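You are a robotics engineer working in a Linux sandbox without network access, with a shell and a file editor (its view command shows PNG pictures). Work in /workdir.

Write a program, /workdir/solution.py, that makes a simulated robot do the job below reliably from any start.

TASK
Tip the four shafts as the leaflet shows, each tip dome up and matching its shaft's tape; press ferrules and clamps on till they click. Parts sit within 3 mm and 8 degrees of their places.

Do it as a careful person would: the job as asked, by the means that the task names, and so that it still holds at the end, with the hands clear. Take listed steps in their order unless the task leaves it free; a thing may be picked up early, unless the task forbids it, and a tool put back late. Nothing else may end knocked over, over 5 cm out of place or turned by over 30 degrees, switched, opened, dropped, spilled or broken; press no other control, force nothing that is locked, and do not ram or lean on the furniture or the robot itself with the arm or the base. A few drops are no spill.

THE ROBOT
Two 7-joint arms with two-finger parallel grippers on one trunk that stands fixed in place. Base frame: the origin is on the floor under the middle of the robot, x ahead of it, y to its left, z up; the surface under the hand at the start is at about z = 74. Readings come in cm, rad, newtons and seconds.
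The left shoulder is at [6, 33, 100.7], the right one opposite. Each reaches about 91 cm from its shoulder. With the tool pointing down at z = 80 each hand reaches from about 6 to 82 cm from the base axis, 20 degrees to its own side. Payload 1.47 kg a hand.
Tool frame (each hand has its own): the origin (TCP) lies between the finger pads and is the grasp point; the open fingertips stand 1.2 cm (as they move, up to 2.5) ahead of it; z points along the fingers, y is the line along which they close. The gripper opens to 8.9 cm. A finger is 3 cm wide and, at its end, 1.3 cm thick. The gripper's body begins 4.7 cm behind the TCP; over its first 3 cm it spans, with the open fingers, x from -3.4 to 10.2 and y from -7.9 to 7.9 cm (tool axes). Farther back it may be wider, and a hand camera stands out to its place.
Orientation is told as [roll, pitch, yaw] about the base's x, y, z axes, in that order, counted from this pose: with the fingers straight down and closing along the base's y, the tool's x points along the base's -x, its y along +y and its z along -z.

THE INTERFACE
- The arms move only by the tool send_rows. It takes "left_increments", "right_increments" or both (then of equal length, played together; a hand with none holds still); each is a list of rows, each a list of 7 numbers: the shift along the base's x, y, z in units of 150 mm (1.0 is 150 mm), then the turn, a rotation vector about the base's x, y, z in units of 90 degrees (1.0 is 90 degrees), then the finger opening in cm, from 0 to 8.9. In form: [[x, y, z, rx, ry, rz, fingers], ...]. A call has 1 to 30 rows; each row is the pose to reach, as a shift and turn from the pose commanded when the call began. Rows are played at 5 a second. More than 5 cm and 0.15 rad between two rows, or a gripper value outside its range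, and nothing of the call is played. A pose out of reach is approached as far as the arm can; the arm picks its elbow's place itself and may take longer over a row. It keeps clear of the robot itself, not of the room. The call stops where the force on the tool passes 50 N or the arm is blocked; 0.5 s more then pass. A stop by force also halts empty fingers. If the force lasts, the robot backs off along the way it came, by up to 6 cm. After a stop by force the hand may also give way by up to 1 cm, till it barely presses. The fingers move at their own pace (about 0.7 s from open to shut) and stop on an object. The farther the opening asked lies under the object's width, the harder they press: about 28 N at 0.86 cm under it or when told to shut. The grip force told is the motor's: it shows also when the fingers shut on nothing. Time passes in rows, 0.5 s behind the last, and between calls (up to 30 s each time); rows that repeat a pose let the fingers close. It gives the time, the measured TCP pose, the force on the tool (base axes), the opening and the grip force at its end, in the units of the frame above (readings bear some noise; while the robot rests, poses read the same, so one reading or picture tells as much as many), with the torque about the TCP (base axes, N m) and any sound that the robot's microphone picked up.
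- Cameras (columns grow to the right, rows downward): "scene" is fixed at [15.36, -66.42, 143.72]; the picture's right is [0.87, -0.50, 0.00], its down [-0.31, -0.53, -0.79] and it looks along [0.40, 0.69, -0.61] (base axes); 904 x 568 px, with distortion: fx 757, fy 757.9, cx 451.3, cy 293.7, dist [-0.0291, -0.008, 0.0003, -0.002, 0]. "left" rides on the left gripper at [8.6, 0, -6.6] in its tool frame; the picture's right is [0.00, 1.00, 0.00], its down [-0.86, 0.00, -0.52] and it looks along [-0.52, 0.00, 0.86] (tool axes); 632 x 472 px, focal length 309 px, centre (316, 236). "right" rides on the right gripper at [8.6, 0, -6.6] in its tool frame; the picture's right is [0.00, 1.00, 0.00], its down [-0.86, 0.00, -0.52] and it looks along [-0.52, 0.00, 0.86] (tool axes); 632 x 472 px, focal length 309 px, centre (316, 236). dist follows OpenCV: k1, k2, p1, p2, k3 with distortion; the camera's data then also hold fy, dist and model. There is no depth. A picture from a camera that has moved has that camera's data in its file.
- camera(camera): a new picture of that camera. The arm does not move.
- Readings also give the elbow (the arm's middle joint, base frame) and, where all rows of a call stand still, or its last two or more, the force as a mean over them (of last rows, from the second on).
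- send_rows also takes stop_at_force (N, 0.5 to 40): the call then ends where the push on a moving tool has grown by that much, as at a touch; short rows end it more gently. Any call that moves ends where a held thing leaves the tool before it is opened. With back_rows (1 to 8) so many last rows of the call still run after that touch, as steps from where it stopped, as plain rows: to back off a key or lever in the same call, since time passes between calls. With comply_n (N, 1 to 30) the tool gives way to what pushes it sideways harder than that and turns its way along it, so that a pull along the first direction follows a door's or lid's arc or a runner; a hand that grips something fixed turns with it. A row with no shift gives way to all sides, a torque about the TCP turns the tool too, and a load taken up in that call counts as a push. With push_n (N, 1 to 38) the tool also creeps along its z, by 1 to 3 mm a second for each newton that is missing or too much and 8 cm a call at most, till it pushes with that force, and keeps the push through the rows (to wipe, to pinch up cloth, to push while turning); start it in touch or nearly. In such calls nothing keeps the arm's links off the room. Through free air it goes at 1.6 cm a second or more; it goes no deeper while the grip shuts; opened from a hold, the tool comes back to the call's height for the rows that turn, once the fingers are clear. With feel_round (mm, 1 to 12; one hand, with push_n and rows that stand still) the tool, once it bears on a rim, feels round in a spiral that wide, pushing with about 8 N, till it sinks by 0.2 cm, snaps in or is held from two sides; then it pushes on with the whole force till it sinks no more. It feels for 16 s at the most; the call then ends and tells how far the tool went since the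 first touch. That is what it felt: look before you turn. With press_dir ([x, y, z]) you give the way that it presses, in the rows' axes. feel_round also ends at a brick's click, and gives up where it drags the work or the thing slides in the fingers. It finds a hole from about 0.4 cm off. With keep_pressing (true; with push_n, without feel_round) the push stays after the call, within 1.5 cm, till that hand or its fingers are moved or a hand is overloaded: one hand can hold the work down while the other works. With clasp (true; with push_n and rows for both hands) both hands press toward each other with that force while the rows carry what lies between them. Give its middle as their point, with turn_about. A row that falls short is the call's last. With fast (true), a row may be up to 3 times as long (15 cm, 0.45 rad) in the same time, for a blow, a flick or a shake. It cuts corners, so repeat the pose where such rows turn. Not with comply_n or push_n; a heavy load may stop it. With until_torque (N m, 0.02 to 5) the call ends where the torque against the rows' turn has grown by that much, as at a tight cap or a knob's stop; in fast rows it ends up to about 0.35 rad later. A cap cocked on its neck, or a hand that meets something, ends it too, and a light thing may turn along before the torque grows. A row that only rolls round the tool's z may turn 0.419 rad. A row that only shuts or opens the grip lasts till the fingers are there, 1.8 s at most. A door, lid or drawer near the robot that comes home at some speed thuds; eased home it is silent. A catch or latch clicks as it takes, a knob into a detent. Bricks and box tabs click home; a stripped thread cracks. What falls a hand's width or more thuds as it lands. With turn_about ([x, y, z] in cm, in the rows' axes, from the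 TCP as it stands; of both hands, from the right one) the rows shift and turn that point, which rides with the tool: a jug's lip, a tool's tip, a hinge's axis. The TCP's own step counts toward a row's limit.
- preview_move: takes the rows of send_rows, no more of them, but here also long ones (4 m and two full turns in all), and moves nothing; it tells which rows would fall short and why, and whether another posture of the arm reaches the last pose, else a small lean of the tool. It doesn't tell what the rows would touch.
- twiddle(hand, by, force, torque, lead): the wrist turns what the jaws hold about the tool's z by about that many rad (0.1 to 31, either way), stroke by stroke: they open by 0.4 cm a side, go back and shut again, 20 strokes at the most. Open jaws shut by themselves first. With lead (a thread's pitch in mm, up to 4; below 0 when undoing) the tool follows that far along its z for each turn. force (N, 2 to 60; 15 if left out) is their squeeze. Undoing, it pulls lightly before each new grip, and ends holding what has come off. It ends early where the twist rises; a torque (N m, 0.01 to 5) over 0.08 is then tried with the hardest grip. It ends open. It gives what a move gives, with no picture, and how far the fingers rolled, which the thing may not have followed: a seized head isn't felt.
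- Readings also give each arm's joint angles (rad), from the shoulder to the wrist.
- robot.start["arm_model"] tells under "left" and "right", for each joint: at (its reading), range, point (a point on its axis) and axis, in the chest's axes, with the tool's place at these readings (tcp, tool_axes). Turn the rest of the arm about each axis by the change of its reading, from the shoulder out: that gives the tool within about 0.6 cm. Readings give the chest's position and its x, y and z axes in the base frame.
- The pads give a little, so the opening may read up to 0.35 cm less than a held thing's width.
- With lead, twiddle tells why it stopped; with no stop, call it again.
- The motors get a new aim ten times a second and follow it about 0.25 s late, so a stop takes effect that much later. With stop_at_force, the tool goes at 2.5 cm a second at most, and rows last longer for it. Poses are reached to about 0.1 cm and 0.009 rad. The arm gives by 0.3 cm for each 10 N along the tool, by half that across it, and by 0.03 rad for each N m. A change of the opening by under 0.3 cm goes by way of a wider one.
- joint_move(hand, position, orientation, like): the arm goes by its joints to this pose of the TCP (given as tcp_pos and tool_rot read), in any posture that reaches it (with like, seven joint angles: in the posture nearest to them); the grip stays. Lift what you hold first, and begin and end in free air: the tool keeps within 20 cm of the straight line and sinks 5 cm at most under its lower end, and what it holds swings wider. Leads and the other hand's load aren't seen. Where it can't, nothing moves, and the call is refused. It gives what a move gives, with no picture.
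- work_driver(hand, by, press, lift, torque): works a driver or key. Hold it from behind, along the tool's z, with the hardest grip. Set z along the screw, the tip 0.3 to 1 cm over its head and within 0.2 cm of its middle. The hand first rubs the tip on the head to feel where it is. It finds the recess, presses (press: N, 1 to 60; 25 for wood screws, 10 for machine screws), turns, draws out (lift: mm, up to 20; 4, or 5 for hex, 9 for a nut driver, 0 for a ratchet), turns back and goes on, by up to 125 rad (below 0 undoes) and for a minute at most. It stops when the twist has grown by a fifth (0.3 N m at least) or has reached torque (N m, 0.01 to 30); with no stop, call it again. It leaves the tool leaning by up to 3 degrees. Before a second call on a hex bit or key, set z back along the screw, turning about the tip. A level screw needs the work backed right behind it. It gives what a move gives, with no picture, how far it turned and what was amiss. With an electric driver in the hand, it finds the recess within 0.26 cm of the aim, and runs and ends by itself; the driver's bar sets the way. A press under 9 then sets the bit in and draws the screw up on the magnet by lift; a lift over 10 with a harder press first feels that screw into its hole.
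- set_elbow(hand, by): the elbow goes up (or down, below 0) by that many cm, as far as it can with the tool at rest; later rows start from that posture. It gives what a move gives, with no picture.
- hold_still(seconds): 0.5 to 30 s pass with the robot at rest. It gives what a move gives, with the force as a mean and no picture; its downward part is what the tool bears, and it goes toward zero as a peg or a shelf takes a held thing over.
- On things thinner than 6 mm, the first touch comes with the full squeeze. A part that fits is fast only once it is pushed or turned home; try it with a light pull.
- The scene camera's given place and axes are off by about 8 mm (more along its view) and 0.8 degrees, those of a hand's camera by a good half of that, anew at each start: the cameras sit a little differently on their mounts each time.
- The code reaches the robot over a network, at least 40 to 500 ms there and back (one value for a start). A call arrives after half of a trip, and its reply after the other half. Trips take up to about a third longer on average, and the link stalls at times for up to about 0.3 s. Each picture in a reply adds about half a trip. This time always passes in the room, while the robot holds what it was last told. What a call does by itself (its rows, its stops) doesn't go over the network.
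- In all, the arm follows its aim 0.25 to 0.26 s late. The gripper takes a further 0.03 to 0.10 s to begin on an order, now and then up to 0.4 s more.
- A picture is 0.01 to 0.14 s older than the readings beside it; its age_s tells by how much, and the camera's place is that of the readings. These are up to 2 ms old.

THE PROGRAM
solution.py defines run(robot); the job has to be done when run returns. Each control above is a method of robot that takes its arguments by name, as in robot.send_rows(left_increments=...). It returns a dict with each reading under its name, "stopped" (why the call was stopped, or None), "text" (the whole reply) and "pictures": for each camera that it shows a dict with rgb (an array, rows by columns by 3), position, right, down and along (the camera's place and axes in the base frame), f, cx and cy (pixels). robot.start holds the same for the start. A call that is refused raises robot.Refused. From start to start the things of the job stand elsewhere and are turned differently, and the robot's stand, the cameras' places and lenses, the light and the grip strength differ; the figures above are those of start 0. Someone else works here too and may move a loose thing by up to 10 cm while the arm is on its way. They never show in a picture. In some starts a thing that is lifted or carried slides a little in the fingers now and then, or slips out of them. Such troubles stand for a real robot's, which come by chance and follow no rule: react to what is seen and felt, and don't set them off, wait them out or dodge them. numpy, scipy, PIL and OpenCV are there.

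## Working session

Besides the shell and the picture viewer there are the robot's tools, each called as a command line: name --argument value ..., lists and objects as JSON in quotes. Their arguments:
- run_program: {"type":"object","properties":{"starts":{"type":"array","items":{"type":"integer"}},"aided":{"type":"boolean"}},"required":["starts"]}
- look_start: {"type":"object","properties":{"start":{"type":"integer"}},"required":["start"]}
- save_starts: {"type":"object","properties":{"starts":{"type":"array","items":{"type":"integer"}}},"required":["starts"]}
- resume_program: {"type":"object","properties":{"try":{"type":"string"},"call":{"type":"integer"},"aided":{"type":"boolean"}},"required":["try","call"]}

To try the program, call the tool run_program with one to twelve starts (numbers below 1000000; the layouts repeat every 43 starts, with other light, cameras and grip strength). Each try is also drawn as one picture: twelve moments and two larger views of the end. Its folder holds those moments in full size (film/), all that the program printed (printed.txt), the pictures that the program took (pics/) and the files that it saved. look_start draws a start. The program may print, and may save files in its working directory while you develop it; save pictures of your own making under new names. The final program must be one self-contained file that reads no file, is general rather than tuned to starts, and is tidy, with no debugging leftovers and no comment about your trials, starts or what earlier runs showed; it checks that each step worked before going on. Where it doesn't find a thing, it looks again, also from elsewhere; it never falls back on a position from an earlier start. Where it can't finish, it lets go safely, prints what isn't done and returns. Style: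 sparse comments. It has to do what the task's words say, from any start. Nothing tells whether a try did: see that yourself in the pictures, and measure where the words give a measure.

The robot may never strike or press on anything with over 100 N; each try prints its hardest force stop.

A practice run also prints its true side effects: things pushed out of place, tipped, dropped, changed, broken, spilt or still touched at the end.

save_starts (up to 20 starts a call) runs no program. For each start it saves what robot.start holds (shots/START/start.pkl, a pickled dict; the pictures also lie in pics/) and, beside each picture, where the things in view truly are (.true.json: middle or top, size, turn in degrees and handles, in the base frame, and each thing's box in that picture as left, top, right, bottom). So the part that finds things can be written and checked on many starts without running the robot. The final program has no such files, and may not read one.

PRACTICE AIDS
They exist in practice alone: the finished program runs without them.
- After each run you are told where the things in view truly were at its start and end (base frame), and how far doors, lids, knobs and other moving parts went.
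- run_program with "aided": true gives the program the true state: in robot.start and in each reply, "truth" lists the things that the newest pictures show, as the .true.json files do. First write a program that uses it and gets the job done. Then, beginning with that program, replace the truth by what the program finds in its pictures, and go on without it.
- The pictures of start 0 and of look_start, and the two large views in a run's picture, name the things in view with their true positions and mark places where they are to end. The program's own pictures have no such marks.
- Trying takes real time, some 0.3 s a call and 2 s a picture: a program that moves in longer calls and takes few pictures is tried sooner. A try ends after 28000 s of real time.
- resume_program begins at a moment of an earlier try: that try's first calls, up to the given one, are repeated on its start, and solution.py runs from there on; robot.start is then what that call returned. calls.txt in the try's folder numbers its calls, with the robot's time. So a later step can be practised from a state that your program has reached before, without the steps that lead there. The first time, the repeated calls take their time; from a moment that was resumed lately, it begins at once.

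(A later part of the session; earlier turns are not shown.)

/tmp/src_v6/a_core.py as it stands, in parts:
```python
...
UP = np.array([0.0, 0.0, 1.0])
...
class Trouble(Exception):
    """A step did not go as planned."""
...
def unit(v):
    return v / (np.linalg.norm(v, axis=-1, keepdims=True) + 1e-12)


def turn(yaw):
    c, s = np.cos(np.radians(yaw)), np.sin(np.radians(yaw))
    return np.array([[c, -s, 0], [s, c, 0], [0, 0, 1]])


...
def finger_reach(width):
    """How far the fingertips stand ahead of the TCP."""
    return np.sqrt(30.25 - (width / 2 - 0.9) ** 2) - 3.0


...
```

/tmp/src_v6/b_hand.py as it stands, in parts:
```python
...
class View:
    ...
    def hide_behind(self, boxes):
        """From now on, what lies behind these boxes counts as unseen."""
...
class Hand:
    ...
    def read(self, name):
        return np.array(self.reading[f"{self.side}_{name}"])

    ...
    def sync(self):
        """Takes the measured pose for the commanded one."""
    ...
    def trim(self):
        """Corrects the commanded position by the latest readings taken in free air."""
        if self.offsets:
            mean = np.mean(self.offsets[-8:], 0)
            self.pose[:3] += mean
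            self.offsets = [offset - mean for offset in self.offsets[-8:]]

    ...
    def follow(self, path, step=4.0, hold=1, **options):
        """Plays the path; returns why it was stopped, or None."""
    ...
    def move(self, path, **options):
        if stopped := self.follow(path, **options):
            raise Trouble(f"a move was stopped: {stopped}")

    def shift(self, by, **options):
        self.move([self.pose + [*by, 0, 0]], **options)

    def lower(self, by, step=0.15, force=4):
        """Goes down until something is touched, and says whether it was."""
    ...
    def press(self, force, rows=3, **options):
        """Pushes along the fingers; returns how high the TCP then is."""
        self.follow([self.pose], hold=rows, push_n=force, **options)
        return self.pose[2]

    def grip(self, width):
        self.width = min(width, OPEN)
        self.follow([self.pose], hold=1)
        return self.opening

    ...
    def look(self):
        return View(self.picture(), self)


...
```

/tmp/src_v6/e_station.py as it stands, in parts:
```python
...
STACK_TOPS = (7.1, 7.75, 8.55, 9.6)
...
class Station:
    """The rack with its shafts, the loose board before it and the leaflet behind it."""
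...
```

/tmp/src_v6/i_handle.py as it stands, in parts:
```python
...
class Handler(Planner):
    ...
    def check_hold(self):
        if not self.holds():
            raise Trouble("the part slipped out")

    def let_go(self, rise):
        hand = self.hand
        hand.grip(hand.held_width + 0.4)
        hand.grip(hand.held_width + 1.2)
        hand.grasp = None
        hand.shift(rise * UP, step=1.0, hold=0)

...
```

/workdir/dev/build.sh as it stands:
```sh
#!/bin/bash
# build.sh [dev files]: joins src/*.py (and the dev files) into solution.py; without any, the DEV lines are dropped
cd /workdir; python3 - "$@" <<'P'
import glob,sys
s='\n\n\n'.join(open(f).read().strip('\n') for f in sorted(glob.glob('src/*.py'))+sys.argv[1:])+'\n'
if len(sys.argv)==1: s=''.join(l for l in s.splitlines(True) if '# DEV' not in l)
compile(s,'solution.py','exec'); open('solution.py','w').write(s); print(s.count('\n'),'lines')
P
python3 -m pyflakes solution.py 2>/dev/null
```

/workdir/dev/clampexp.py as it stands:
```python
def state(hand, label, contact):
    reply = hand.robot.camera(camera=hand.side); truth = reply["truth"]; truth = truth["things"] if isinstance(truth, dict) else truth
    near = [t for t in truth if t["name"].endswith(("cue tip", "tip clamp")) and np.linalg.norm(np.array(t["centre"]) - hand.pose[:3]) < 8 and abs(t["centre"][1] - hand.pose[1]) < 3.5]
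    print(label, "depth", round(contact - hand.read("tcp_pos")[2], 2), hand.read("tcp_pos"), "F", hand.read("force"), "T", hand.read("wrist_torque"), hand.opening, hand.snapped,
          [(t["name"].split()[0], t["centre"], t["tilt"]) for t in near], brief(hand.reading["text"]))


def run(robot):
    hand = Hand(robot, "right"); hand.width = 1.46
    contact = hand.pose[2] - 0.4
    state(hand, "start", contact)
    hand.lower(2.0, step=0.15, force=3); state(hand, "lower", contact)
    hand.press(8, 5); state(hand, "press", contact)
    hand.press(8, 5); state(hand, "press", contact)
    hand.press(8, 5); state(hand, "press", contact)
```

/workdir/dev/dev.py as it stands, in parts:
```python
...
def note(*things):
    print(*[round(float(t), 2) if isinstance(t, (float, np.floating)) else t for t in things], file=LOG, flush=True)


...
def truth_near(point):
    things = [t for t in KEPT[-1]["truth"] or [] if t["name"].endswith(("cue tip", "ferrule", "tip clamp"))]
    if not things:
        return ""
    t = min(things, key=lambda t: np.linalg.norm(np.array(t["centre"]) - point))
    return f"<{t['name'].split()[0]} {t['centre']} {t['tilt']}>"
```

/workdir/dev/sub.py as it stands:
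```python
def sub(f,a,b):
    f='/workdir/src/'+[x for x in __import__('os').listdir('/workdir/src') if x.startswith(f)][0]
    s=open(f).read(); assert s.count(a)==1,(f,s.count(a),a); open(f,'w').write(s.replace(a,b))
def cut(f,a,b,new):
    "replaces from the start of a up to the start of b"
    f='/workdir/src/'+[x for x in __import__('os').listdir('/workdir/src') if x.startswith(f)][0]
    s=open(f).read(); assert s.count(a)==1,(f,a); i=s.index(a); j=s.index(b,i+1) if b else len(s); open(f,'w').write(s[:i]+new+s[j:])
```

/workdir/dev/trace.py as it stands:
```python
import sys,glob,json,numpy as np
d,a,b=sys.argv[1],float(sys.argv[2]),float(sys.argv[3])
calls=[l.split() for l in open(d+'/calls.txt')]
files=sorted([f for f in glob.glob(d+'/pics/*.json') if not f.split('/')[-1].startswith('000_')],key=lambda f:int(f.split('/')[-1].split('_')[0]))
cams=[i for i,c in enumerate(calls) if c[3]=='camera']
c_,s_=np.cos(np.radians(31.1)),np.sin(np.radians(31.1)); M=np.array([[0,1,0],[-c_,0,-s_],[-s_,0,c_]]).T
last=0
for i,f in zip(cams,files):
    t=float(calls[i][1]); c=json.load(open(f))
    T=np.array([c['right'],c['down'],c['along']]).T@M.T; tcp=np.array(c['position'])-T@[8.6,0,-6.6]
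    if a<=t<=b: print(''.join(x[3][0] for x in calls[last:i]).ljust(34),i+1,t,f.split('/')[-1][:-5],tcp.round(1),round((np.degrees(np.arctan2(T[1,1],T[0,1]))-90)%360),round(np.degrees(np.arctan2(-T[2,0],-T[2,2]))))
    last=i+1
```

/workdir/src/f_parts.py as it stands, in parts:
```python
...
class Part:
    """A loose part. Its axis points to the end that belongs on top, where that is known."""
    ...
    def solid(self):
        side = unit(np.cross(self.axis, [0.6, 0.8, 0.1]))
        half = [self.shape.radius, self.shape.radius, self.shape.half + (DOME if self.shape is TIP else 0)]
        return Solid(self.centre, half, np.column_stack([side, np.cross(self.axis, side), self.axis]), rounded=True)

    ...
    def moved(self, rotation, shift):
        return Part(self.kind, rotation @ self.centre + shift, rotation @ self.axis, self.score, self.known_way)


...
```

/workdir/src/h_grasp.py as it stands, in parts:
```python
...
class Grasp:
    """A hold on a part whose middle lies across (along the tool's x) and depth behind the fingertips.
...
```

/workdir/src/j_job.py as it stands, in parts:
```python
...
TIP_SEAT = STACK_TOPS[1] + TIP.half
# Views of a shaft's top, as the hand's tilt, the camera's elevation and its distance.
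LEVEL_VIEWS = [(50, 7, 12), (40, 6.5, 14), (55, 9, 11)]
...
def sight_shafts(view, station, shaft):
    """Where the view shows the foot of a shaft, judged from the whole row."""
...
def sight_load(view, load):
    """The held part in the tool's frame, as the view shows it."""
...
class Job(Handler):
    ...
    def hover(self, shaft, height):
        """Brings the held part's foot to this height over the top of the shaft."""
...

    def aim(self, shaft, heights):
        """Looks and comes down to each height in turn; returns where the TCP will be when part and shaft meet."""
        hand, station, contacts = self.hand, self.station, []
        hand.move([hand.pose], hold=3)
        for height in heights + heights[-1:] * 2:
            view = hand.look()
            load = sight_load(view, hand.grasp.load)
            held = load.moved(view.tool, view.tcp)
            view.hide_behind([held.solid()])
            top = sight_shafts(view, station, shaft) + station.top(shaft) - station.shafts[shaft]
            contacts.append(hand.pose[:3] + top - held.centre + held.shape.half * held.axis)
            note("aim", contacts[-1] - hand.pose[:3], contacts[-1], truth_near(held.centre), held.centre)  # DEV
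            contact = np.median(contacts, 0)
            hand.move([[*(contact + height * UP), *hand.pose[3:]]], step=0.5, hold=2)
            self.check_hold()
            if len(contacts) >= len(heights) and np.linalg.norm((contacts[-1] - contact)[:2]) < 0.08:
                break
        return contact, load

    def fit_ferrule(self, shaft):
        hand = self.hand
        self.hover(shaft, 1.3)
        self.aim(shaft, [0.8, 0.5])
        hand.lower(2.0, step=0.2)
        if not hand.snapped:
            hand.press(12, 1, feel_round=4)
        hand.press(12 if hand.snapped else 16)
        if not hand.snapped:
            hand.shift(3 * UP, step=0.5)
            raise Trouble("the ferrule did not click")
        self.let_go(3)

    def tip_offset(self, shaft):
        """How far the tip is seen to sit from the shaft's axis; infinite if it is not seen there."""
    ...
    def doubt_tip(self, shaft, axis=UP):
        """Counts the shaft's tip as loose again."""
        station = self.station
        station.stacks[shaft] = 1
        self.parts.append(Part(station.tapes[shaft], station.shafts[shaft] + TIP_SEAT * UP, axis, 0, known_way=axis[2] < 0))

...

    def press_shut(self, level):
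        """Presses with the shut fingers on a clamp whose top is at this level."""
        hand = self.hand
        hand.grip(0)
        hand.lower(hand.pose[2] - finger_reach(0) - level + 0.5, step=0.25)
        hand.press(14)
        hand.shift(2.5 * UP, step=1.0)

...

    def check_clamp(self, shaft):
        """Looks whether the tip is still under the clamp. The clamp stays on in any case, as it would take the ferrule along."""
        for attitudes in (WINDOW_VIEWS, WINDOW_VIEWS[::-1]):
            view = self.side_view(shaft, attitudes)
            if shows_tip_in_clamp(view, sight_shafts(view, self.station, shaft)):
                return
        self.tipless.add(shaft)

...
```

resume_program --try "030_start37" --call 718 --aided true

```text
start 37: the program ran to its end; ended at 1255 s after 9 calls; force stops 0; side effects: tip clamp is still touched; picture: runs/031_start37/film.png
truly, at the start (base frame, cm): blue cue tip middle [33.3, 3.5, 74.4], turned -84.0 degrees; brown cue tip middle [49.6, -9.3, 74.4], turned -50.0 degrees; green cue tip middle [49.6, -0.5, 74.7], turned 95.0 degrees; black cue tip middle [43.6, 8.0, 75.4], turned 44.0 degrees; white ferrule middle [34.0, 15.2, 74.9], turned 163.0 degrees; orange tip clamp middle [49.6, 8.0, 76.3], turned -135.0 degrees; white ferrule middle [42.7, 12.7, 74.9], turned -79.0 degrees; orange tip clamp middle [40.3, -14.7, 76.3], turned -113.0 degrees; white ferrule middle [47.6, 15.3, 74.9], turned -150.0 degrees; orange tip clamp middle [31.2, -13.4, 76.3], turned 74.0 degrees; white ferrule middle [42.2, -4.6, 75.9], turned 100.0 degrees; orange tip clamp middle [44.3, 1.0, 77.3], turned 3.0 degrees; red arrow inlay middle [42.3, -23.5, 75.3], turned -86.0 degrees; black bar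 inlay middle [37.8, -20.9, 75.3], turned -6.0 degrees; purple diamond inlay middle [37.8, -26.1, 75.3], turned 96.0 degrees; red arrow inlay middle [42.3, -28.7, 75.3], turned -101.0 degrees
truly, at the end (base frame, cm): blue cue tip middle [54.3, 10.5, 82.1], turned 101.0 degrees; brown cue tip middle [54.3, 3.5, 82.1], turned 124.0 degrees; green cue tip middle [54.3, -3.5, 82.1], turned 166.0 degrees; black cue tip middle [54.3, -10.6, 82.1], turned -124.0 degrees; white ferrule middle [54.3, 10.5, 80.8], turned -97.0 degrees; orange tip clamp middle [49.6, 8.0, 76.3], turned -135.0 degrees; white ferrule middle [54.3, -3.5, 80.8], turned 11.0 degrees; orange tip clamp middle [54.3, -10.5, 81.3], turned -3.0 degrees; white ferrule middle [54.3, 3.5, 80.8], turned -48.0 degrees; orange tip clamp middle [31.2, -13.4, 76.3], turned 74.0 degrees; white ferrule middle [54.3, -10.5, 80.8], turned 169.0 degrees; orange tip clamp middle [41.9, 1.0, 77.3], turned 4.0 degrees; red arrow inlay middle [42.3, -23.5, 75.3], turned -86.0 degrees; tip parts board middle [38.8, 0.0, 74.8], turned -90.0 degrees; red arrow inlay middle [42.3, -28.7, 75.3], turned -101.0 degrees; tipping leaflet middle [78.3, -5.5, 87.3], turned -87.0 degrees
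start depth -0.4 [ 54.32 -10.48  88.28] F [-0.9  0.5 -0.6] T [ 0.03 -0.05  0.02] 2.08 False [('black', [54.4, -10.5, 82.1], 0), ('orange', [54.4, -10.5, 85.2], 0)] []
lower depth 0.14 [ 54.23 -10.56  87.74] F [ 0.2 -0.1  1.3] T [-0.02 -0.01 -0.02] 2.08 False [('black', [54.4, -10.5, 82.2], 9), ('orange', [54.4, -10.5, 84.6], 0)] [' row 9 : asked']
press depth 0.4 [ 54.24 -10.53  87.48] F [ 0.  -0.6  0.4] T [ 0.01  0.   -0.01] 2.08 False [('black', [54.2, -10.7, 82.1], 0), ('orange', [54.3, -10.6, 84.0], 0)] []
press depth 2.74 [ 54.26 -10.6   85.14] F [-0.2  0.  -0.6] T [-0.02  0.01 -0.03] 2.08 False [('black', [54.3, -10.6, 82.1], 0), ('orange', [54.3, -10.6, 82.0], 0)] []
press depth 3.6 [ 54.24 -10.43  84.28] F [-1.   0.   7.4] T [-0.03  0.09 -0.06] 2.08 True [('black', [54.3, -10.6, 82.1], 0), ('orange', [54.3, -10.5, 81.3], 0)] ['heard: snap']
```

```bash
cd /workdir; python3 - <<'P'
s=open('dev/clampexp.py').read(); i=s.index('def run(')
open('dev/clampexp.py','w').write(s[:i]+'''def run(robot):
    hand = Hand(robot, "right"); hand.width = 1.46
    contact = 87.88
    state(hand, "start", contact)
    hand.grip(2.48); state(hand, "open", contact)
    hand.move([[*hand.pose[:2], 74 + STACK_TOPS[3] + 0.9 + finger_reach(2), *hand.pose[3:]]], hold=2); state(hand, "moved", contact)
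    hand.grip(1.53); state(hand, "regrip", contact)
''')
P
dev/build.sh dev/dev.py dev/clampexp.py
```

```text
2022 lines
```

resume_program --try "030_start37" --call 720 --aided true

```text
start 37: the program ran to its end; ended at 1255 s after 7 calls; force stops 0; side effects: none; picture: runs/032_start37/film.png
truly, at the start (base frame, cm): blue cue tip middle [33.3, 3.5, 74.4], turned -84.0 degrees; brown cue tip middle [49.6, -9.3, 74.4], turned -50.0 degrees; green cue tip middle [49.6, -0.5, 74.7], turned 95.0 degrees; black cue tip middle [43.6, 8.0, 75.4], turned 44.0 degrees; white ferrule middle [34.0, 15.2, 74.9], turned 163.0 degrees; orange tip clamp middle [49.6, 8.0, 76.3], turned -135.0 degrees; white ferrule middle [42.7, 12.7, 74.9], turned -79.0 degrees; orange tip clamp middle [40.3, -14.7, 76.3], turned -113.0 degrees; white ferrule middle [47.6, 15.3, 74.9], turned -150.0 degrees; orange tip clamp middle [31.2, -13.4, 76.3], turned 74.0 degrees; white ferrule middle [42.2, -4.6, 75.9], turned 100.0 degrees; orange tip clamp middle [44.3, 1.0, 77.3], turned 3.0 degrees; red arrow inlay middle [42.3, -23.5, 75.3], turned -86.0 degrees; black bar inlay middle [37.8, -20.9, 75.3], turned -6.0 degrees; purple diamond inlay middle [37.8, -26.1, 75.3], turned 96.0 degrees; red arrow inlay middle [42.3, -28.7, 75.3], turned -101.0 degrees
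truly, at the end (base frame, cm): brown cue tip middle [54.3, 3.5, 82.1], turned 124.0 degrees; green cue tip middle [54.3, -3.5, 82.1], turned 166.0 degrees; black cue tip middle [54.3, -10.6, 82.1], turned -125.0 degrees; orange tip clamp middle [49.6, 8.0, 76.3], turned -135.0 degrees; white ferrule middle [54.3, -3.5, 80.8], turned 11.0 degrees; orange tip clamp middle [54.3, -10.5, 81.4], turned -4.0 degrees; white ferrule middle [54.3, 3.5, 80.8], turned -48.0 degrees; white ferrule middle [54.3, -10.5, 80.8], turned 169.0 degrees; orange tip clamp middle [41.9, 1.0, 77.3], turned 4.0 degrees; red arrow inlay middle [42.3, -23.5, 75.3], turned -86.0 degrees; tip parts board middle [38.8, 0.0, 74.8], turned -90.0 degrees; tipping leaflet middle [78.3, -5.5, 87.3], turned -87.0 degrees; red arrow inlay middle [42.3, -28.7, 75.3], turned -101.0 degrees; purple diamond inlay middle [37.8, -26.1, 75.3], turned 96.0 degrees; finished inlay sample middle [59.8, -36.5, 77.4], turned -90.0 degrees; pocketed maple blank middle [50.3, -36.5, 76.4], turned -90.0 degrees
start depth 0.44 [ 54.3  -10.37  87.44] F [0.9 1.9 6.2] T [ 0.13 -0.18  0.02] 2.08 False [('black', [54.2, -10.6, 82.1], 0), ('orange', [54.2, -10.6, 83.9], 0)] []
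open depth 0.73 [ 54.21 -10.61  87.15] F [-0.9  0.  -0.5] T [-0.03 -0.03 -0.03] 2.44 False [('black', [54.3, -10.6, 82.1], 0), ('orange', [54.3, -10.5, 81.4], 0)] []
moved depth 1.21 [ 54.32 -10.48  86.67] F [-0.5 -0.7  0.2] T [ 0.02 -0.01  0.  ] 2.44 False [('black', [54.3, -10.6, 82.1], 0), ('orange', [54.3, -10.5, 81.4], 0)] []
regrip depth 1.2 [ 54.32 -10.48  86.68] F [-0.1  0.   0.2] T [ 0.   -0.02  0.03] 1.56 False [('black', [54.3, -10.6, 82.1], 0), ('orange', [54.3, -10.5, 81.4], 0)] []
```

```bash
cd /workdir; grep -n "feel_round\|comply" dev/*.py | cut -c1-220; grep -h "feel_round" runs/01[1-9]*/log.txt runs/02*/log.txt | cut -c1-260 | head -12; grep -h -A1 "CLAMP first" runs/01[5-9]*/log.txt runs/02[0-8]*/log.txt | grep -v "^--" | grep -B1 "push_n': 8" | grep -v "^--" | paste - - | awk '{$4="";$5="";$6="";$7="";print}' | cut -c1-110 > /tmp/pp; grep -h "CLAMP pressed" runs/01[5-9]*/log.txt runs/02[0-8]*/log.txt | paste - /tmp/pp | awk '$3<1.8'
for d in runs/029* runs/030*; do python3 dev/trace.py $d 0 9999 | awk -v d=$d 'BEGIN{printf "%s: ", d} /25$/ {printf "%s ", $1} END{print ""}'; done
```

```text
dev/exp2.py:23:                    hand.follow([hand.pose], push_n=4, feel_round=2.5); depths.append(contact[2] - hand.pose[2])
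  rows {'push_n': 12, 'feel_round': 4} 128.0 [49.41, -10.6, 83.57] [-0.3, 0.6, -0.1] ['the right tool went since the first touch: [-0.04, 0.0, -0.06]', 'heard: snap', ' row 2 : it sank and bears again, or is held from two sides']
  rows {'push_n': 12, 'feel_round': 4} 181.9 [49.22, -3.47, 83.29] [-0.1, 0.5, 1.4] ['the right tool went since the first touch: [0.02, -0.02, -0.2]', 'heard: snap', ' row 2 : it sank and bears again, or is held from two sides']
  rows {'push_n': 12, 'feel_round': 4} 234.0 [49.28, 3.6, 83.84] [-0.1, 0.5, -0.3] ['the right tool went since the first touch: [-0.03, -0.04, -0.07]', 'heard: snap', ' row 2 : it sank and bears again, or is held from two sides']
  rows {'push_n': 12, 'feel_round': 4} 287.7 [49.27, 10.57, 83.03] [2.0, 0.2, 0.6] ['the right tool went since the first touch: [0.01, -0.06, -0.09]', 'heard: snap', ' row 2 : it sank and bears again, or is held from two sides']
  rows {'push_n': 12, 'feel_round': 4} 233.6 [49.34, 3.51, 83.67] [0.0, -0.2, 1.7] ['the right tool went since the first touch: [-0.13, -0.02, -0.16]', 'heard: snap', ' row 2 : it sank and bears again, or is held from two sides']
  rows {'push_n': 12, 'feel_round': 4} 284.4 [49.32, 10.53, 82.77] [1.6, -0.9, 1.1] ['the right tool went since the first touch: [0.04, -0.03, -0.2]', 'heard: snap', ' row 2 : it sank and bears again, or is held from two sides']
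  rows {'push_n': 4, 'feel_round': 2.5} 684.0 [49.44, -10.42, 84.31] [0.7, 0.3, 0.0] ['the right tool went since the first touch: [0.26, 0.05, -3.39]', 'heard: snap', ' row 2 : it sank and bears again, or is held from two sides']
  rows {'push_n': 4, 'feel_round': 2.5} 828.6 [49.38, 3.97, 87.13] [0.1, -0.7, 0.5] ['the right tool went since the first touch: [-0.03, 0.39, -0.57]', ' row 2 : it sank and bears again, or is held from two sides']
  rows {'push_n': 12, 'feel_round': 4} 151.6 [54.3, -3.41, 82.78] [1.0, -0.6, 1.4] ['the right tool went since the first touch: [0.14, -0.06, -1.42]', 'heard: snap', ' row 2 : it sank and bears again, or is held from two sides']
  rows {'push_n': 12, 'feel_round': 4} 278.6 [54.41, 10.44, 82.99] [1.2, 1.3, -0.5] ['the right tool went since the first touch: [-0.23, -0.08, -1.53]', 'heard: snap', ' row 2 : it sank and bears again, or is held from two sides']
  rows {'push_n': 4, 'feel_round': 2.5} 558.4 [54.06, -3.62, 87.23] [-0.1, -0.3, 2.0] ['the right tool went since the first touch: [-0.29, -0.16, -0.57]', ' row 2 : it sank and bears again, or is held from two sides']
  rows {'push_n': 12, 'feel_round': 4} 121.6 [ 44.33 -10.47  83.09] [-0.2  0.3 -1.4] ['the right tool went since the first touch: [-0.02, -0.14, -1.31]', 'heard: snap', ' row 2 : it sank and bears again, or is held from two sides']
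CLAMP pressed 0.98	CLAMP first 0.22     [44.3 10.6 87.01] [-1.6 -2.3 8.3] []
CLAMP pressed 1.59	CLAMP first 0.2     [ 54.18 -10.7 86.45] [-1.4 -0.2 -0.1] []
CLAMP pressed 1.3	CLAMP first 0.18     [54.28 10.45 86.57] [ 0.8 0.3 -0.8] []
CLAMP pressed 0.45	CLAMP first 0.34     [49.33 -8.49 87.6 ] [-0.1 1.3 6.9] []
CLAMP pressed 0.37	CLAMP first 0.1     [64.63 10.4 87.49] [ 0.3 -0.3 6.6] []
CLAMP pressed 1.51	CLAMP first 0.27     [64.64 10.54 86.42] [ 0.6 -0.7 0.2] []
CLAMP pressed 1.75	CLAMP first 0.12     [64.62 10.46 85.47] [ 0.6 0.1 -0.8] []
CLAMP pressed 1.4	CLAMP first 0.16     [44.17 -3.46 86.61] [ 0. 0.4 -1. ] []
CLAMP pressed 1.43	CLAMP first 0.07     [44.46 10.47 86.41] [-0.7 -0.6 -0.1] []
CLAMP pressed 0.9	CLAMP first 0.18     [44.22 13.69 87.02] [-0.8 -2. 7.9] []
CLAMP pressed 0.27	CLAMP first 0.14     [44.5 20.7 87.7] [ 1.1 -0.9 7.1] []
CLAMP pressed 1.69	CLAMP first 0.43     [ 44.28 -10.34 86.21] [-0.6 0.1 -1.7] []
CLAMP pressed 0.22	CLAMP first -0.01     [44.37 10.71 87.66] [ 0.7 -1.3 6.8] []
CLAMP pressed 0.41	CLAMP first 0.15     [44.24 10.72 87.59] [-0.5 0.3 6.5] []
CLAMP pressed 1.45	CLAMP first 0.2     [ 49.86 -10.55 86.53] [ 0.6 -1.4 -0.6] []
CLAMP pressed 1.75	CLAMP first 0.26     [49.33 10.62 86.27] [-0.4 -0.5 -0.4] []
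CLAMP pressed 1.63	CLAMP first 0.32     [ 50.22 -10.54 86.43] [-0.1 -0.5 0.5] []
CLAMP pressed 0.36	CLAMP first 0.24     [49.34 3.61 87.58] [1.3 1.1 6.6] []
CLAMP pressed 0.44	CLAMP first 0.28     [48.87 3.55 87.61] [ 0.6 -0.9 6.8] []
CLAMP pressed 1.73	CLAMP first 0.23     [49.7 6.46 86.27] [-0.4 -2.7 1.4] []
CLAMP pressed 0.3	CLAMP first 0.18     [49.32 20.47 87.58] [1.4 0.1 8.4] []
CLAMP pressed 0.44	CLAMP first 0.13     [49.16 20.54 87.54] [ 0.6 -0.3 6.3] []
CLAMP pressed 1.75	CLAMP first 0.2     [49.09 20.54 86.1 ] [ 0.2 0.1 -0.4] []
CLAMP pressed 1.56	CLAMP first 0.2     [44.36 5.55 86.4 ] [-0.2 -0.3 -0.8] []
CLAMP pressed 1.47	CLAMP first 0.17     [64.24 10.4 86.39] [0.4 0.3 0.7] []
CLAMP pressed 0.92	CLAMP first 0.23     [49.37 -8.4 87.12] [ 0.4 -0.3 -1. ] []
CLAMP pressed 1.69	CLAMP first 0.46     [49.79 1.5 86.25] [ 0.5 -0.8 -0.1] []
CLAMP pressed 0.87	CLAMP first 0.11     [ 44.19 -15.48 87.1 ] [ 0.2 0.5 -0.4] []
runs/029_start30: ssssssssps ssssssssps ssssssssps sssssssssps 
runs/029_start31: ssssssssps ssssssssssps sssssssssps ssssssssps 
runs/029_start32: ssssssssps sssssssssps sssssssssps sssssssssps 
runs/029_start33: ssssssssps ssssssssps ssssssssps sssssssssps 
runs/029_start34: ssssssssps sssssssssssps sssssssssssps sssssssssps 
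runs/030_start35: sssssssssps 
runs/030_start36: sssssssssps sssssssssps 
runs/030_start37: ssssssssps sssssssssps ssssssssssps 
runs/030_start38: ssssssssps ssssssssps ssssssssps sssssssssps 
runs/030_start39: ssssssssps ssssssssps sssssssssps sssssssssps 
runs/030_start40: sssssssssps 
runs/030_start41: sssssssssssps ssssssssps sssssssssssps sssssssssps 
runs/030_start42: ssssssssps ssssssssps sssssssssps sssssssssps 
```

```bash
cd /workdir; python3 - <<'P'
s=open('dev/clampexp.py').read(); i=s.index('def run(')
open('dev/clampexp.py','w').write(s[:i]+'''def run(robot):
    hand = Hand(robot, "right"); hand.width = 1.46
    contact = 87.95; home = hand.pose.copy()
    def at(dx, dy, depth):
        hand.move([[*hand.pose[:2], contact - depth, *home[3:]]], step=0.2, hold=2); hand.move([[*hand.pose[:3], *home[3:]]], hold=1); hand.trim()
        hand.move([[home[0] + dx, home[1] + dy, contact - depth, *home[3:]]], step=0.1, hold=2)
    def tell(label):
        hand.follow([hand.pose], hold=3)
        print(label, "depth", round(contact - hand.read("tcp_pos")[2], 2), hand.read("tcp_pos")[:2] - home[:2], "F", hand.read("force"), hand.snapped)
    hand.lower(1.0, step=0.15, force=3); tell("lower")
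    for _ in range(3):
        if contact - hand.pose[2] < 0.6: hand.press(8, 3); tell("press"); hand.sync()
    at(0, 0, 0.6); state(hand, "in", contact)
    for size in (0.1, 0.18):
        for angle in range(0, 360, 60):
            dx, dy, _ = size * turn(angle)[:, 0]
            at(dx, dy, 0.6)
            hand.lower(1.0, step=0.15, force=3); tell(f"{dx:.2f} {dy:.2f} lower")
            for _ in range(4):
                if contact - hand.pose[2] > 1.3: break
                hand.lower(1.6 - contact + hand.pose[2], step=0.1, force=7); tell("      harder")
                side = hand.read("force") * [1, 1, 0]
                if contact - hand.pose[2] < 1.3:
                    hand.shift(0.2 * UP); hand.shift(0.07 * unit(side))
    at(0.18, 0, 0.6); hand.lower(1.0, step=0.15, force=7); state(hand, "stuck", contact)
    hand.shift(3 * UP, step=0.3); state(hand, "lifted", contact)
''')
P
dev/build.sh dev/dev.py dev/clampexp.py
```

```text
2041 lines
```

resume_program --try "030_start37" --call 718 --aided true

```text
start 37: the program ran to its end; ended at 1407 s after 99 calls; force stops 0; side effects: tip clamp is still touched; picture: runs/033_start37/film.png
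truly, at the start (base frame, cm): blue cue tip middle [33.3, 3.5, 74.4], turned -84.0 degrees; brown cue tip middle [49.6, -9.3, 74.4], turned -50.0 degrees; green cue tip middle [49.6, -0.5, 74.7], turned 95.0 degrees; black cue tip middle [43.6, 8.0, 75.4], turned 44.0 degrees; white ferrule middle [34.0, 15.2, 74.9], turned 163.0 degrees; orange tip clamp middle [49.6, 8.0, 76.3], turned -135.0 degrees; white ferrule middle [42.7, 12.7, 74.9], turned -79.0 degrees; orange tip clamp middle [40.3, -14.7, 76.3], turned -113.0 degrees; white ferrule middle [47.6, 15.3, 74.9], turned -150.0 degrees; orange tip clamp middle [31.2, -13.4, 76.3], turned 74.0 degrees; white ferrule middle [42.2, -4.6, 75.9], turned 100.0 degrees; orange tip clamp middle [44.3, 1.0, 77.3], turned 3.0 degrees; red arrow inlay middle [42.3, -23.5, 75.3], turned -86.0 degrees; black bar inlay middle [37.8, -20.9, 75.3], turned -6.0 degrees; purple diamond inlay middle [37.8, -26.1, 75.3], turned 96.0 degrees; red arrow inlay middle [42.3, -28.7, 75.3], turned -101.0 degrees
truly, at the end (base frame, cm): brown cue tip middle [54.3, 3.5, 82.1], turned 124.0 degrees; green cue tip middle [54.3, -3.5, 82.1], turned 166.0 degrees; black cue tip middle [54.6, -10.7, 82.1], turned -116.0 degrees; orange tip clamp middle [49.6, 8.0, 76.3], turned -135.0 degrees; white ferrule middle [54.3, -3.5, 80.8], turned 11.0 degrees; orange tip clamp middle [54.6, -10.6, 86.4], turned -3.0 degrees; white ferrule middle [54.3, 3.5, 80.8], turned -48.0 degrees; white ferrule middle [54.3, -10.5, 80.8], turned 169.0 degrees; orange tip clamp middle [41.9, 1.0, 77.3], turned 4.0 degrees; red arrow inlay middle [42.3, -23.5, 75.3], turned -86.0 degrees; black bar inlay middle [37.8, -20.9, 75.3], turned -6.0 degrees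; tip parts board middle [38.8, 0.0, 74.8], turned -90.0 degrees; tipping leaflet middle [78.3, -5.5, 87.3], turned -87.0 degrees; red arrow inlay middle [42.3, -28.7, 75.3], turned -101.0 degrees; purple diamond inlay middle [37.8, -26.1, 75.3], turned 96.0 degrees; finished inlay sample middle [59.8, -36.5, 77.4], turned -90.0 degrees
lower depth 0.27 [-0.09  0.11] F [-0.5  0.1  1.5] False
press depth 1.01 [-0.17 -0.03] F [-0.4  0.1 -0.2] False
in depth 0.65 [ 54.42 -10.52  87.3 ] F [0.3 0.6 0.3] T [-0.02  0.    0.01] 2.08 False [('black', [54.5, -10.6, 82.1], 0), ('orange', [54.5, -10.6, 84.2], 0)] []
0.10 0.00 lower depth 0.88 [ 0.08 -0.13] F [-0.7  0.6  0. ] False
      harder depth 1.04 [0.11 0.12] F [-0.2 -0.2  0.1] False
      harder depth 1.75 [ 0.02 -0.11] F [ 0.3  0.7 -0.7] False
0.05 0.09 lower depth 1.78 [0.06 0.2 ] F [-0.6 -1.3  1. ] False
-0.05 0.09 lower depth 1.45 [-0.06  0.07] F [-0.3  1.  -0.3] False
-0.10 0.00 lower depth 1.49 [-0.07 -0.01] F [ 3.  -0.2  0.8] False
-0.05 -0.09 lower depth 1.52 [0.05 0.02] F [-0.6  0.   0.1] False
0.05 -0.09 lower depth 1.55 [0.12 0.  ] F [0.8 0.1 0.2] False
0.18 0.00 lower depth 1.02 [ 0.25 -0.06] F [-1.9  1.2  0.9] False
      harder depth 1.51 [0.21 0.05] F [ 0.2 -0.2 -0.2] False
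0.09 0.16 lower depth 0.97 [0.16 0.2 ] F [ 0.6  0.  -0.2] False
      harder depth 1.01 [0.17 0.24] F [ 1.5 -0.9  1.9] False
      harder depth 1.6 [0.16 0.03] F [ 0.  -0.3  0.1] False
-0.09 0.16 lower depth 0.7 [-0.09  0.16] F [ 2.  -1.4  0.3] False
      harder depth 0.92 [-0.04  0.23] F [ 0.3 -1.2  0.4] False
      harder depth 1.58 [-0.08  0.1 ] F [ 2.4 -1.6  0.8] False
-0.18 0.00 lower depth 1.61 [-0.1   0.13] F [3.3 1.  1. ] False
-0.09 -0.16 lower depth 0.86 [-0.17 -0.31] F [-0.4  0.   0.9] False
      harder depth 1.45 [-0.03 -0.06] F [1.1 2.1 0.5] False
0.09 -0.16 lower depth 0.96 [-0.01 -0.06] F [0.1 1.8 1. ] False
      harder depth 1.59 [ 0.   -0.07] F [ 0.3  2.4 -1.3] False
stuck depth 1.53 [ 54.37 -10.61  86.42] F [-0.8  0.3 -0.1] T [0.07 0.09 0.03] 2.08 False [('black', [54.4, -10.6, 82.1], 0), ('orange', [54.4, -10.6, 83.3], 3)] []
lifted depth -1.52 [ 54.64 -10.56  89.47] F [ 0.9 -0.1 -0.1] T [ 0.02  0.   -0.03] 2.08 False [('black', [54.6, -10.7, 82.1], 0), ('orange', [54.6, -10.6, 86.4], 3)] []
```

```bash
cd /workdir; python3 - <<'P'
exec(open('dev/sub.py').read())
cut('j_','    def press_shut(','    def check_clamp(','''    def sink_clamp(self, level):
        """Works the clamp's ring past the tip, which it meets at this level of the TCP; says whether it got round the ferrule."""
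        hand = self.hand
        hand.lower(2.0, step=0.15, force=3)
        note("CLAMP first", round(level - hand.pose[2], 2))  # DEV
        if level - hand.pose[2] < RING_ON:
            hand.press(8, 5)
            hand.follow([hand.pose], hold=2)
            hand.sync()
            note("CLAMP pressed", round(level - hand.pose[2], 2), hand.read("force"))  # DEV
        for attempt in range(6):
            if not RING_IN < level - hand.pose[2] < RING_ON:
                break
            if attempt:
                # The ring bears on the ferrule's rim, which pushes it toward the middle.
                aside = 0.07 * unit(hand.read("force") * [1, 1, 0])
                hand.shift(0.2 * UP)
                hand.shift(aside)
            hand.lower(hand.pose[2] - level + RING_ON + 0.3, step=0.1, force=7)
            note("CLAMP wiggled", round(level - hand.pose[2], 2), hand.read("force"))  # DEV
        return level - hand.pose[2] >= RING_ON

    def fit_clamp(self, shaft):
        hand = self.hand
        for nudge in (0, 0.1, -0.1, 0):
            self.hover(shaft, 2.4)
            if self.tip_offset(shaft) > 0.3:
                self.doubt_tip(shaft)
                raise Trouble("the tip is not in its place")
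            contact, _ = self.aim(shaft, [1.0, 0.6, 0.4])
            if nudge:
                hand.shift(nudge * hand.axes[:, 0])
            if self.sink_clamp(contact[2]):
                hand.lower(hand.pose[2] - contact[2] + 4.0, step=0.25, force=5)
                hand.press(12)
                if not hand.snapped:
                    hand.press(18)
                note("CLAMP end", round(contact[2] - hand.pose[2], 2), hand.snapped)  # DEV
            if hand.snapped:
                self.let_go(3)
                return
            hand.move([[*hand.pose[:2], contact[2] + 2.4, *hand.pose[3:]]], step=0.3)
        raise Trouble("the clamp did not click")

''')
sub('j_','''# Views of a shaft's top''','''# How far under the tip's top a clamp's ring is round the tip, and surely round the ferrule.
RING_IN, RING_ON = 0.6, 1.3
# Views of a shaft's top''')
s=open('dev/clampexp.py').read(); i=s.index('def run(')
open('dev/clampexp.py','w').write(s[:i]+'''def run(robot):
    job = Job(robot); hand = job.hand; hand.width = 1.46
    contact = 87.92; home = hand.pose.copy()
    for dx, dy in [(0, 0), (-0.1, 0.05), (-0.15, -0.1), (0.05, 0.12), (-0.2, 0.1), (-0.05, -0.12), (-0.1, 0.15), (-0.1, 0)]:
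        hand.move([[*hand.pose[:2], contact + 0.4, *home[3:]]], step=0.3, hold=2)
        for _ in range(4): hand.move([hand.pose], hold=1)
        hand.trim(); hand.move([[home[0] + dx, home[1] + dy, contact + 0.4, *home[3:]]], step=0.2, hold=2)
        state(hand, f"{dx} {dy}", contact); note("--", dx, dy)
        press = hand.press
        hand.press = lambda force, rows: press(force, 3)
        ok = job.sink_clamp(contact); hand.press = press
        state(hand, f"    {ok}", contact)
        if hand.snapped: break
''')
P
dev/build.sh dev/dev.py dev/clampexp.py
```

```text
2026 lines
```

resume_program --try "030_start37" --call 718 --aided true

```text
start 37: the program ran to its end; ended at 1410 s after 121 calls; force stops 0; side effects: tip clamp is still touched; picture: runs/034_start37/film.png
truly, at the start (base frame, cm): blue cue tip middle [33.3, 3.5, 74.4], turned -84.0 degrees; brown cue tip middle [49.6, -9.3, 74.4], turned -50.0 degrees; green cue tip middle [49.6, -0.5, 74.7], turned 95.0 degrees; black cue tip middle [43.6, 8.0, 75.4], turned 44.0 degrees; white ferrule middle [34.0, 15.2, 74.9], turned 163.0 degrees; orange tip clamp middle [49.6, 8.0, 76.3], turned -135.0 degrees; white ferrule middle [42.7, 12.7, 74.9], turned -79.0 degrees; orange tip clamp middle [40.3, -14.7, 76.3], turned -113.0 degrees; white ferrule middle [47.6, 15.3, 74.9], turned -150.0 degrees; orange tip clamp middle [31.2, -13.4, 76.3], turned 74.0 degrees; white ferrule middle [42.2, -4.6, 75.9], turned 100.0 degrees; orange tip clamp middle [44.3, 1.0, 77.3], turned 3.0 degrees; red arrow inlay middle [42.3, -23.5, 75.3], turned -86.0 degrees; black bar inlay middle [37.8, -20.9, 75.3], turned -6.0 degrees; purple diamond inlay middle [37.8, -26.1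, 75.3], turned 96.0 degrees; red arrow inlay middle [42.3, -28.7, 75.3], turned -101.0 degrees
truly, at the end (base frame, cm): brown cue tip middle [54.3, 3.5, 82.1], turned 124.0 degrees; green cue tip middle [54.3, -3.5, 82.1], turned 166.0 degrees; black cue tip middle [48.4, -11.5, 74.7], turned 34.0 degrees; orange tip clamp middle [49.6, 8.0, 76.3], turned -135.0 degrees; white ferrule middle [54.3, -3.5, 80.8], turned 11.0 degrees; orange tip clamp middle [54.2, -10.5, 84.1], turned -3.0 degrees; white ferrule middle [54.3, 3.5, 80.8], turned -48.0 degrees; white ferrule middle [54.3, -10.5, 80.8], turned 169.0 degrees; orange tip clamp middle [41.9, 1.0, 77.3], turned 4.0 degrees; red arrow inlay middle [42.3, -23.5, 75.3], turned -86.0 degrees; tip parts board middle [38.8, 0.0, 74.8], turned -90.0 degrees; black bar inlay middle [37.8, -20.9, 75.3], turned -6.0 degrees; tipping leaflet middle [78.3, -5.5, 87.3], turned -87.0 degrees; red arrow inlay middle [42.3, -28.7, 75.3], turned -101.0 degrees; purple diamond inlay middle [37.8, -26.1, 75.3], turned 96.0 degrees; finished inlay sample middle [59.8, -36.5, 77.4], turned -90.0 degrees
h 0.23 [ 54.27 -10.22  87.69] F [ 1.1 -0.1  6.1] T [ 0.   -0.13  0.01] 2.08 False [('black', [54.4, -10.3, 82.1], 6), ('orange', [54.3, -10.3, 84.5], 0)] []
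-0.1 0.05 depth -0.52 [ 54.13 -10.34  88.44] F [-0.9 -0.7 -0.3] T [0.02 0.01 0.01] 2.08 False [('black', [54.3, -10.4, 82.1], 0), ('orange', [54.3, -10.3, 85.4], 0)] []
    True depth 1.84 [ 54.11 -10.18  86.08] F [ 0.6 -2.7  1.2] T [-0.12 -0.02  0.02] 2.08 False [('black', [54.3, -10.5, 82.1], 0), ('orange', [54.3, -10.4, 83.0], 2)] []
-0.15 -0.1 depth -0.47 [ 54.22 -10.72  88.39] F [ 0.  -0.7  0.3] T [ 0.03 -0.01  0.03] 2.08 False [('black', [54.1, -10.4, 82.1], 0), ('orange', [54.3, -10.8, 85.3], 1)] []
    False depth 0.14 [ 54.2  -10.56  87.78] F [-0.1  2.3  6. ] T [0.13 0.06 0.01] 2.08 False [('black', [54.1, -10.2, 82.1], 17), ('orange', [54.3, -10.5, 84.6], 1)] []
0.05 0.12 depth -0.49 [ 54.56 -10.35  88.41] F [-0.3  0.  -0.4] T [-0.01  0.    0.  ] 2.08 False [('black', [54.0, -10.4, 82.1], 0), ('orange', [54.6, -10.4, 85.3], 1)] []
    False depth 0.32 [ 54.49 -10.25  87.6 ] F [-1.8  0.7  5.7] T [ 0.05  0.08 -0.01] 2.08 False [('black', [53.8, -10.3, 82.1], 19), ('orange', [54.3, -10.3, 84.5], 5)] []
-0.2 0.1 depth -0.42 [ 54.17 -10.06  88.34] F [ 0.3 -0.6 -0.4] T [-0.02  0.   -0.01] 2.08 False [('black', [53.9, -10.5, 82.1], 0), ('orange', [54.1, -10.2, 85.2], 5)] []
    False depth 0.83 [ 54.   -10.42  87.09] F [0.6 0.3 0.7] T [-0.03 -0.03  0.02] 2.08 False [('black', [53.8, -10.5, 82.1], 0), ('orange', [54.0, -10.5, 84.1], 5)] [' row 8 : asked']
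-0.05 -0.12 depth -0.5 [ 54.48 -10.8   88.42] F [0.1 0.1 0.1] T [0.02 0.05 0.02] 2.08 False [('black', [53.8, -10.5, 82.1], 0), ('orange', [54.3, -10.8, 85.3], 5)] []
    False depth 0.41 [ 54.49 -10.51  87.51] F [-0.8  1.9  7.6] T [0.13 0.07 0.02] 2.08 False [('black', [53.8, -10.3, 82.1], 18), ('orange', [54.3, -10.5, 84.5], 6)] []
-0.1 0.15 depth -0.51 [ 54.23 -10.3   88.43] F [-0.1 -0.3  0.1] T [-0.02  0.02  0.03] 2.08 False [('black', [53.8, -10.7, 82.1], 0), ('orange', [54.0, -10.3, 85.4], 7)] []
    False depth 0.23 [ 54.18 -10.34  87.69] F [-0.7 -2.3  7.8] T [-0.11  0.1   0.01] 2.08 False [('black', [53.8, -10.6, 82.1], 13), ('orange', [54.1, -10.4, 84.6], 7)] []
-0.1 0 depth -0.53 [ 54.13 -10.49  88.45] F [ 1.   0.7 -0.2] T [0.01 0.03 0.  ] 2.08 False [('orange', [54.1, -10.5, 85.3], 7)] []
    False depth 0.74 [ 54.39 -10.51  87.18] F [-0.4 -0.6  1. ] T [-0.01 -0.01 -0.01] 2.08 False [('orange', [54.2, -10.5, 84.1], 7)] [' row 8 : asked']
```

```bash
cd /workdir; grep "CLAMP\|^--" $(ls -d runs/* | tail -1)/log.txt
```

```text
-- 0 0
CLAMP first 0.18
CLAMP pressed 0.23 [ 1.1 -0.1  6.1]
-- -0.1 0.05
CLAMP first 0.26
CLAMP pressed 0.95 [ 0.1 -0.7  6.3]
CLAMP wiggled 1.6 [ 0.6 -2.7  1.2]
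-- -0.15 -0.1
CLAMP first 0.11
CLAMP pressed 0.14 [-0.1  2.3  6. ]
-- 0.05 0.12
CLAMP first 0.1
CLAMP pressed 0.32 [-1.8  0.7  5.7]
-- -0.2 0.1
CLAMP first 0.26
CLAMP pressed 0.6 [ 0.2 -0.3  0.3]
CLAMP wiggled 0.78 [0.2 0.5 0.9]
CLAMP wiggled 0.84 [-0.7 -0.6  1.4]
CLAMP wiggled 0.74 [-0.6  0.4  0.5]
CLAMP wiggled 0.81 [-0.7 -0.4  1.2]
CLAMP wiggled 0.84 [ 0.3 -0.4  0.8]
CLAMP wiggled 0.83 [0.6 0.3 0.7]
-- -0.05 -0.12
CLAMP first 0.21
CLAMP pressed 0.41 [-0.8  1.9  7.6]
-- -0.1 0.15
CLAMP first 0.18
CLAMP pressed 0.23 [-0.7 -2.3  7.8]
-- -0.1 0
CLAMP first 0.79
CLAMP pressed 0.83 [-0.7 -1.9  6.1]
CLAMP wiggled 0.83 [-0.5  1.2  0.6]
CLAMP wiggled 0.73 [ 0.1 -0.8  0.1]
CLAMP wiggled 0.86 [-0.6 -0.6  0.5]
CLAMP wiggled 0.75 [0.8 0.3 0.7]
CLAMP wiggled 0.75 [0.1 0.  1.2]
CLAMP wiggled 0.74 [-0.4 -0.6  1. ]
```

```bash
cd /workdir; python3 - <<'P'
exec(open('dev/sub.py').read())
cut('j_','    def aim(','    def fit_ferrule(','''    def sight_contact(self, shaft):
        """Looks where the TCP will be when the held part meets the shaft's top; returns that and the part in the tool's frame."""
        hand, station, view = self.hand, self.station, self.hand.look()
        load = sight_load(view, hand.grasp.load)
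        held = load.moved(view.tool, view.tcp)
        view.hide_behind([held.solid()])
        top = sight_shafts(view, station, shaft) + station.top(shaft) - station.shafts[shaft]
        note("aim", top - held.centre + held.shape.half * held.axis, hand.pose[:3], truth_near(held.centre), held.centre)  # DEV
        return hand.pose[:3] + top - held.centre + held.shape.half * held.axis, load

    def aim(self, shaft, heights):
        """Looks and comes down to each height in turn; returns the contact on which the looks agree, and the load."""
        hand, contacts = self.hand, []
        hand.move([hand.pose], hold=3)
        for height in heights + heights[-1:] * 2:
            seen, load = self.sight_contact(shaft)
            contacts.append(seen)
            contact = np.median(contacts, 0)
            hand.move([[*(contact + height * UP), *hand.pose[3:]]], step=0.5, hold=2)
            self.check_hold()
            if len(contacts) >= len(heights) and np.linalg.norm((seen - contact)[:2]) < 0.08:
                break
        return contact, load

''')
cut('j_','    def sink_clamp(','    def fit_clamp(','''    def ease_ring(self, shaft, level):
        """Works a clamp's ring that is round the tip over the ferrule's rim, by sight and by the rim's sideways push."""
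        hand, aside = self.hand, np.zeros(3)
        for attempt in range(6):
            if not RING_IN < level - hand.pose[2] < RING_ON:
                break
            if attempt:
                aside = 0.5 * aside + 0.07 * unit(hand.read("force") * [1, 1, 0])
                hand.shift(0.2 * UP, hold=3)
                contact, _ = self.sight_contact(shaft)
                hand.shift(np.clip(contact + aside - hand.pose[:3], -0.3, 0.3) * [1, 1, 0], hold=2)
            hand.lower(hand.pose[2] - level + RING_ON + 0.3, step=0.1, force=7)
            note("CLAMP wiggled", round(level - hand.pose[2], 2), hand.read("force"))  # DEV

    def sink_clamp(self, shaft, level):
        """Pushes the clamp over the tip, which it meets at this level of the TCP; says whether its ring got round the ferrule."""
        hand = self.hand
        hand.lower(2.0, step=0.15, force=3)
        note("CLAMP first", round(level - hand.pose[2], 2))  # DEV
        if level - hand.pose[2] < RING_ON:
            hand.press(8, 5)
            hand.follow([hand.pose], hold=2)
            hand.sync()
            note("CLAMP pressed", round(level - hand.pose[2], 2), hand.read("force"))  # DEV
            self.ease_ring(shaft, level)
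        return level - hand.pose[2] >= RING_ON

''')
sub('j_','if self.sink_clamp(contact[2]):','if self.sink_clamp(shaft, contact[2]):')
import pickle,numpy as np
K=pickle.load(open('runs/030_start37/calib.pkl','rb')); k=[k for k in K if k['side']=='right'][0]
s=open('dev/clampexp.py').read(); i=s.index('def run(')
open('dev/clampexp.py','w').write(s[:i]+f'''def run(robot):
    job = Job(robot); hand = job.hand; hand.width = 1.46; hand.held_width = 2.08
    hand.mount, hand.gains = np.array({k['mount'].tolist()}), np.array({k['gains'].tolist()})
    job.station = st = Station(np.array([54.3, 0, 74]), 0); st.tapes = ["black", "green", "brown", "blue"]; st.stacks = [2] * 4
    hand.grasp = Grasp(Part("clamp", np.array([54.3, -10.5, 85.2]), UP, 1), 0, 0, 0, 2.3 - 3.0, 1.5)
    hand.shift(0.6 * UP)
    contact, _ = job.aim(0, [1.0, 0.6, 0.4]); level = contact[2]
    hand.lower(1.4, step=0.15, force=3)
    for _ in range(4):
        if level - hand.pose[2] < 0.6: hand.press(8, 3); hand.follow([hand.pose], hold=2); hand.sync()
    state(hand, "in", level)
    if level - hand.pose[2] < 0.6: return
    for angle in range(0, 360, 45):
        hand.move([[*hand.pose[:2], level - 0.65, *hand.pose[3:]]], step=0.2, hold=2)
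        hand.shift(0.3 * turn(angle)[:, 0], step=0.1, hold=2); note("--", angle)
        job.ease_ring(0, level)
        state(hand, f"{{angle}}", level)
        if level - hand.pose[2] < 1.3: break
''')
P
dev/build.sh dev/dev.py dev/clampexp.py
```

```text
2041 lines
```

resume_program --try "030_start37" --call 718 --aided true

```text
start 37: the program ran to its end; ended at 1310 s after 40 calls; force stops 0; side effects: tip clamp is still touched; picture: runs/035_start37/film.png
truly, at the start (base frame, cm): blue cue tip middle [33.3, 3.5, 74.4], turned -84.0 degrees; brown cue tip middle [49.6, -9.3, 74.4], turned -50.0 degrees; green cue tip middle [49.6, -0.5, 74.7], turned 95.0 degrees; black cue tip middle [43.6, 8.0, 75.4], turned 44.0 degrees; white ferrule middle [34.0, 15.2, 74.9], turned 163.0 degrees; orange tip clamp middle [49.6, 8.0, 76.3], turned -135.0 degrees; white ferrule middle [42.7, 12.7, 74.9], turned -79.0 degrees; orange tip clamp middle [40.3, -14.7, 76.3], turned -113.0 degrees; white ferrule middle [47.6, 15.3, 74.9], turned -150.0 degrees; orange tip clamp middle [31.2, -13.4, 76.3], turned 74.0 degrees; white ferrule middle [42.2, -4.6, 75.9], turned 100.0 degrees; orange tip clamp middle [44.3, 1.0, 77.3], turned 3.0 degrees; red arrow inlay middle [42.3, -23.5, 75.3], turned -86.0 degrees; black bar inlay middle [37.8, -20.9, 75.3], turned -6.0 degrees; purple diamond inlay middle [37.8, -26.1, 75.3], turned 96.0 degrees; red arrow inlay middle [42.3, -28.7, 75.3], turned -101.0 degrees
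truly, at the end (base frame, cm): brown cue tip middle [54.3, 3.5, 82.1], turned 124.0 degrees; green cue tip middle [54.3, -3.5, 82.1], turned 166.0 degrees; black cue tip middle [54.1, -10.3, 82.8], turned -121.0 degrees; orange tip clamp middle [49.6, 8.0, 76.3], turned -135.0 degrees; white ferrule middle [54.3, -3.5, 80.8], turned 11.0 degrees; orange tip clamp middle [54.3, -10.3, 84.1], turned -2.0 degrees; white ferrule middle [54.3, 3.5, 80.8], turned -48.0 degrees; white ferrule middle [54.3, -10.5, 80.8], turned 169.0 degrees; orange tip clamp middle [41.9, 1.0, 77.3], turned 4.0 degrees; red arrow inlay middle [42.3, -23.5, 75.3], turned -86.0 degrees; tip parts board middle [38.8, 0.0, 74.8], turned -90.0 degrees; black bar inlay middle [37.8, -20.9, 75.3], turned -6.0 degrees; tipping leaflet middle [78.3, -5.5, 87.3], turned -87.0 degrees; red arrow inlay middle [42.3, -28.7, 75.3], turned -101.0 degrees; purple diamond inlay middle [37.8, -26.1, 75.3], turned 96.0 degrees; finished inlay sample middle [59.8, -36.5, 77.4], turned -90.0 degrees
in depth 1.14 [ 54.19 -10.57  86.72] F [ 0.3 -0.7  0. ] T [ 0.02 -0.01  0.  ] 2.08 False [('black', [54.3, -10.6, 82.1], 0), ('orange', [54.3, -10.6, 83.6], 0)] []
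0 depth 1.75 [ 54.49 -10.43  86.11] F [-1.4 -0.2  0.3] T [ 0.    0.06 -0.02] 2.08 False [('black', [54.4, -10.5, 82.1], 0), ('orange', [54.5, -10.5, 83.1], 3)] []
45 depth 1.48 [ 54.61 -10.36  86.38] F [ 0.3  0.5 -0.9] T [-0.02 -0.04 -0.01] 2.08 False [('black', [54.3, -10.5, 82.1], 0), ('orange', [54.4, -10.5, 83.3], 6)] []
90 depth 1.51 [ 54.6  -10.51  86.35] F [-0.3 -0.2 -0.2] T [ 0.01  0.01 -0.03] 2.08 False [('black', [54.4, -10.6, 82.1], 0), ('orange', [54.5, -10.6, 83.2], 6)] []
135 depth 0.56 [ 54.33 -10.19  87.3 ] F [ 0.  -1.3  1.1] T [-0.05 -0.01 -0.02] 2.08 False [('black', [54.1, -10.3, 82.8], 3), ('orange', [54.3, -10.3, 84.1], 6)] [' row 7 : asked']
```

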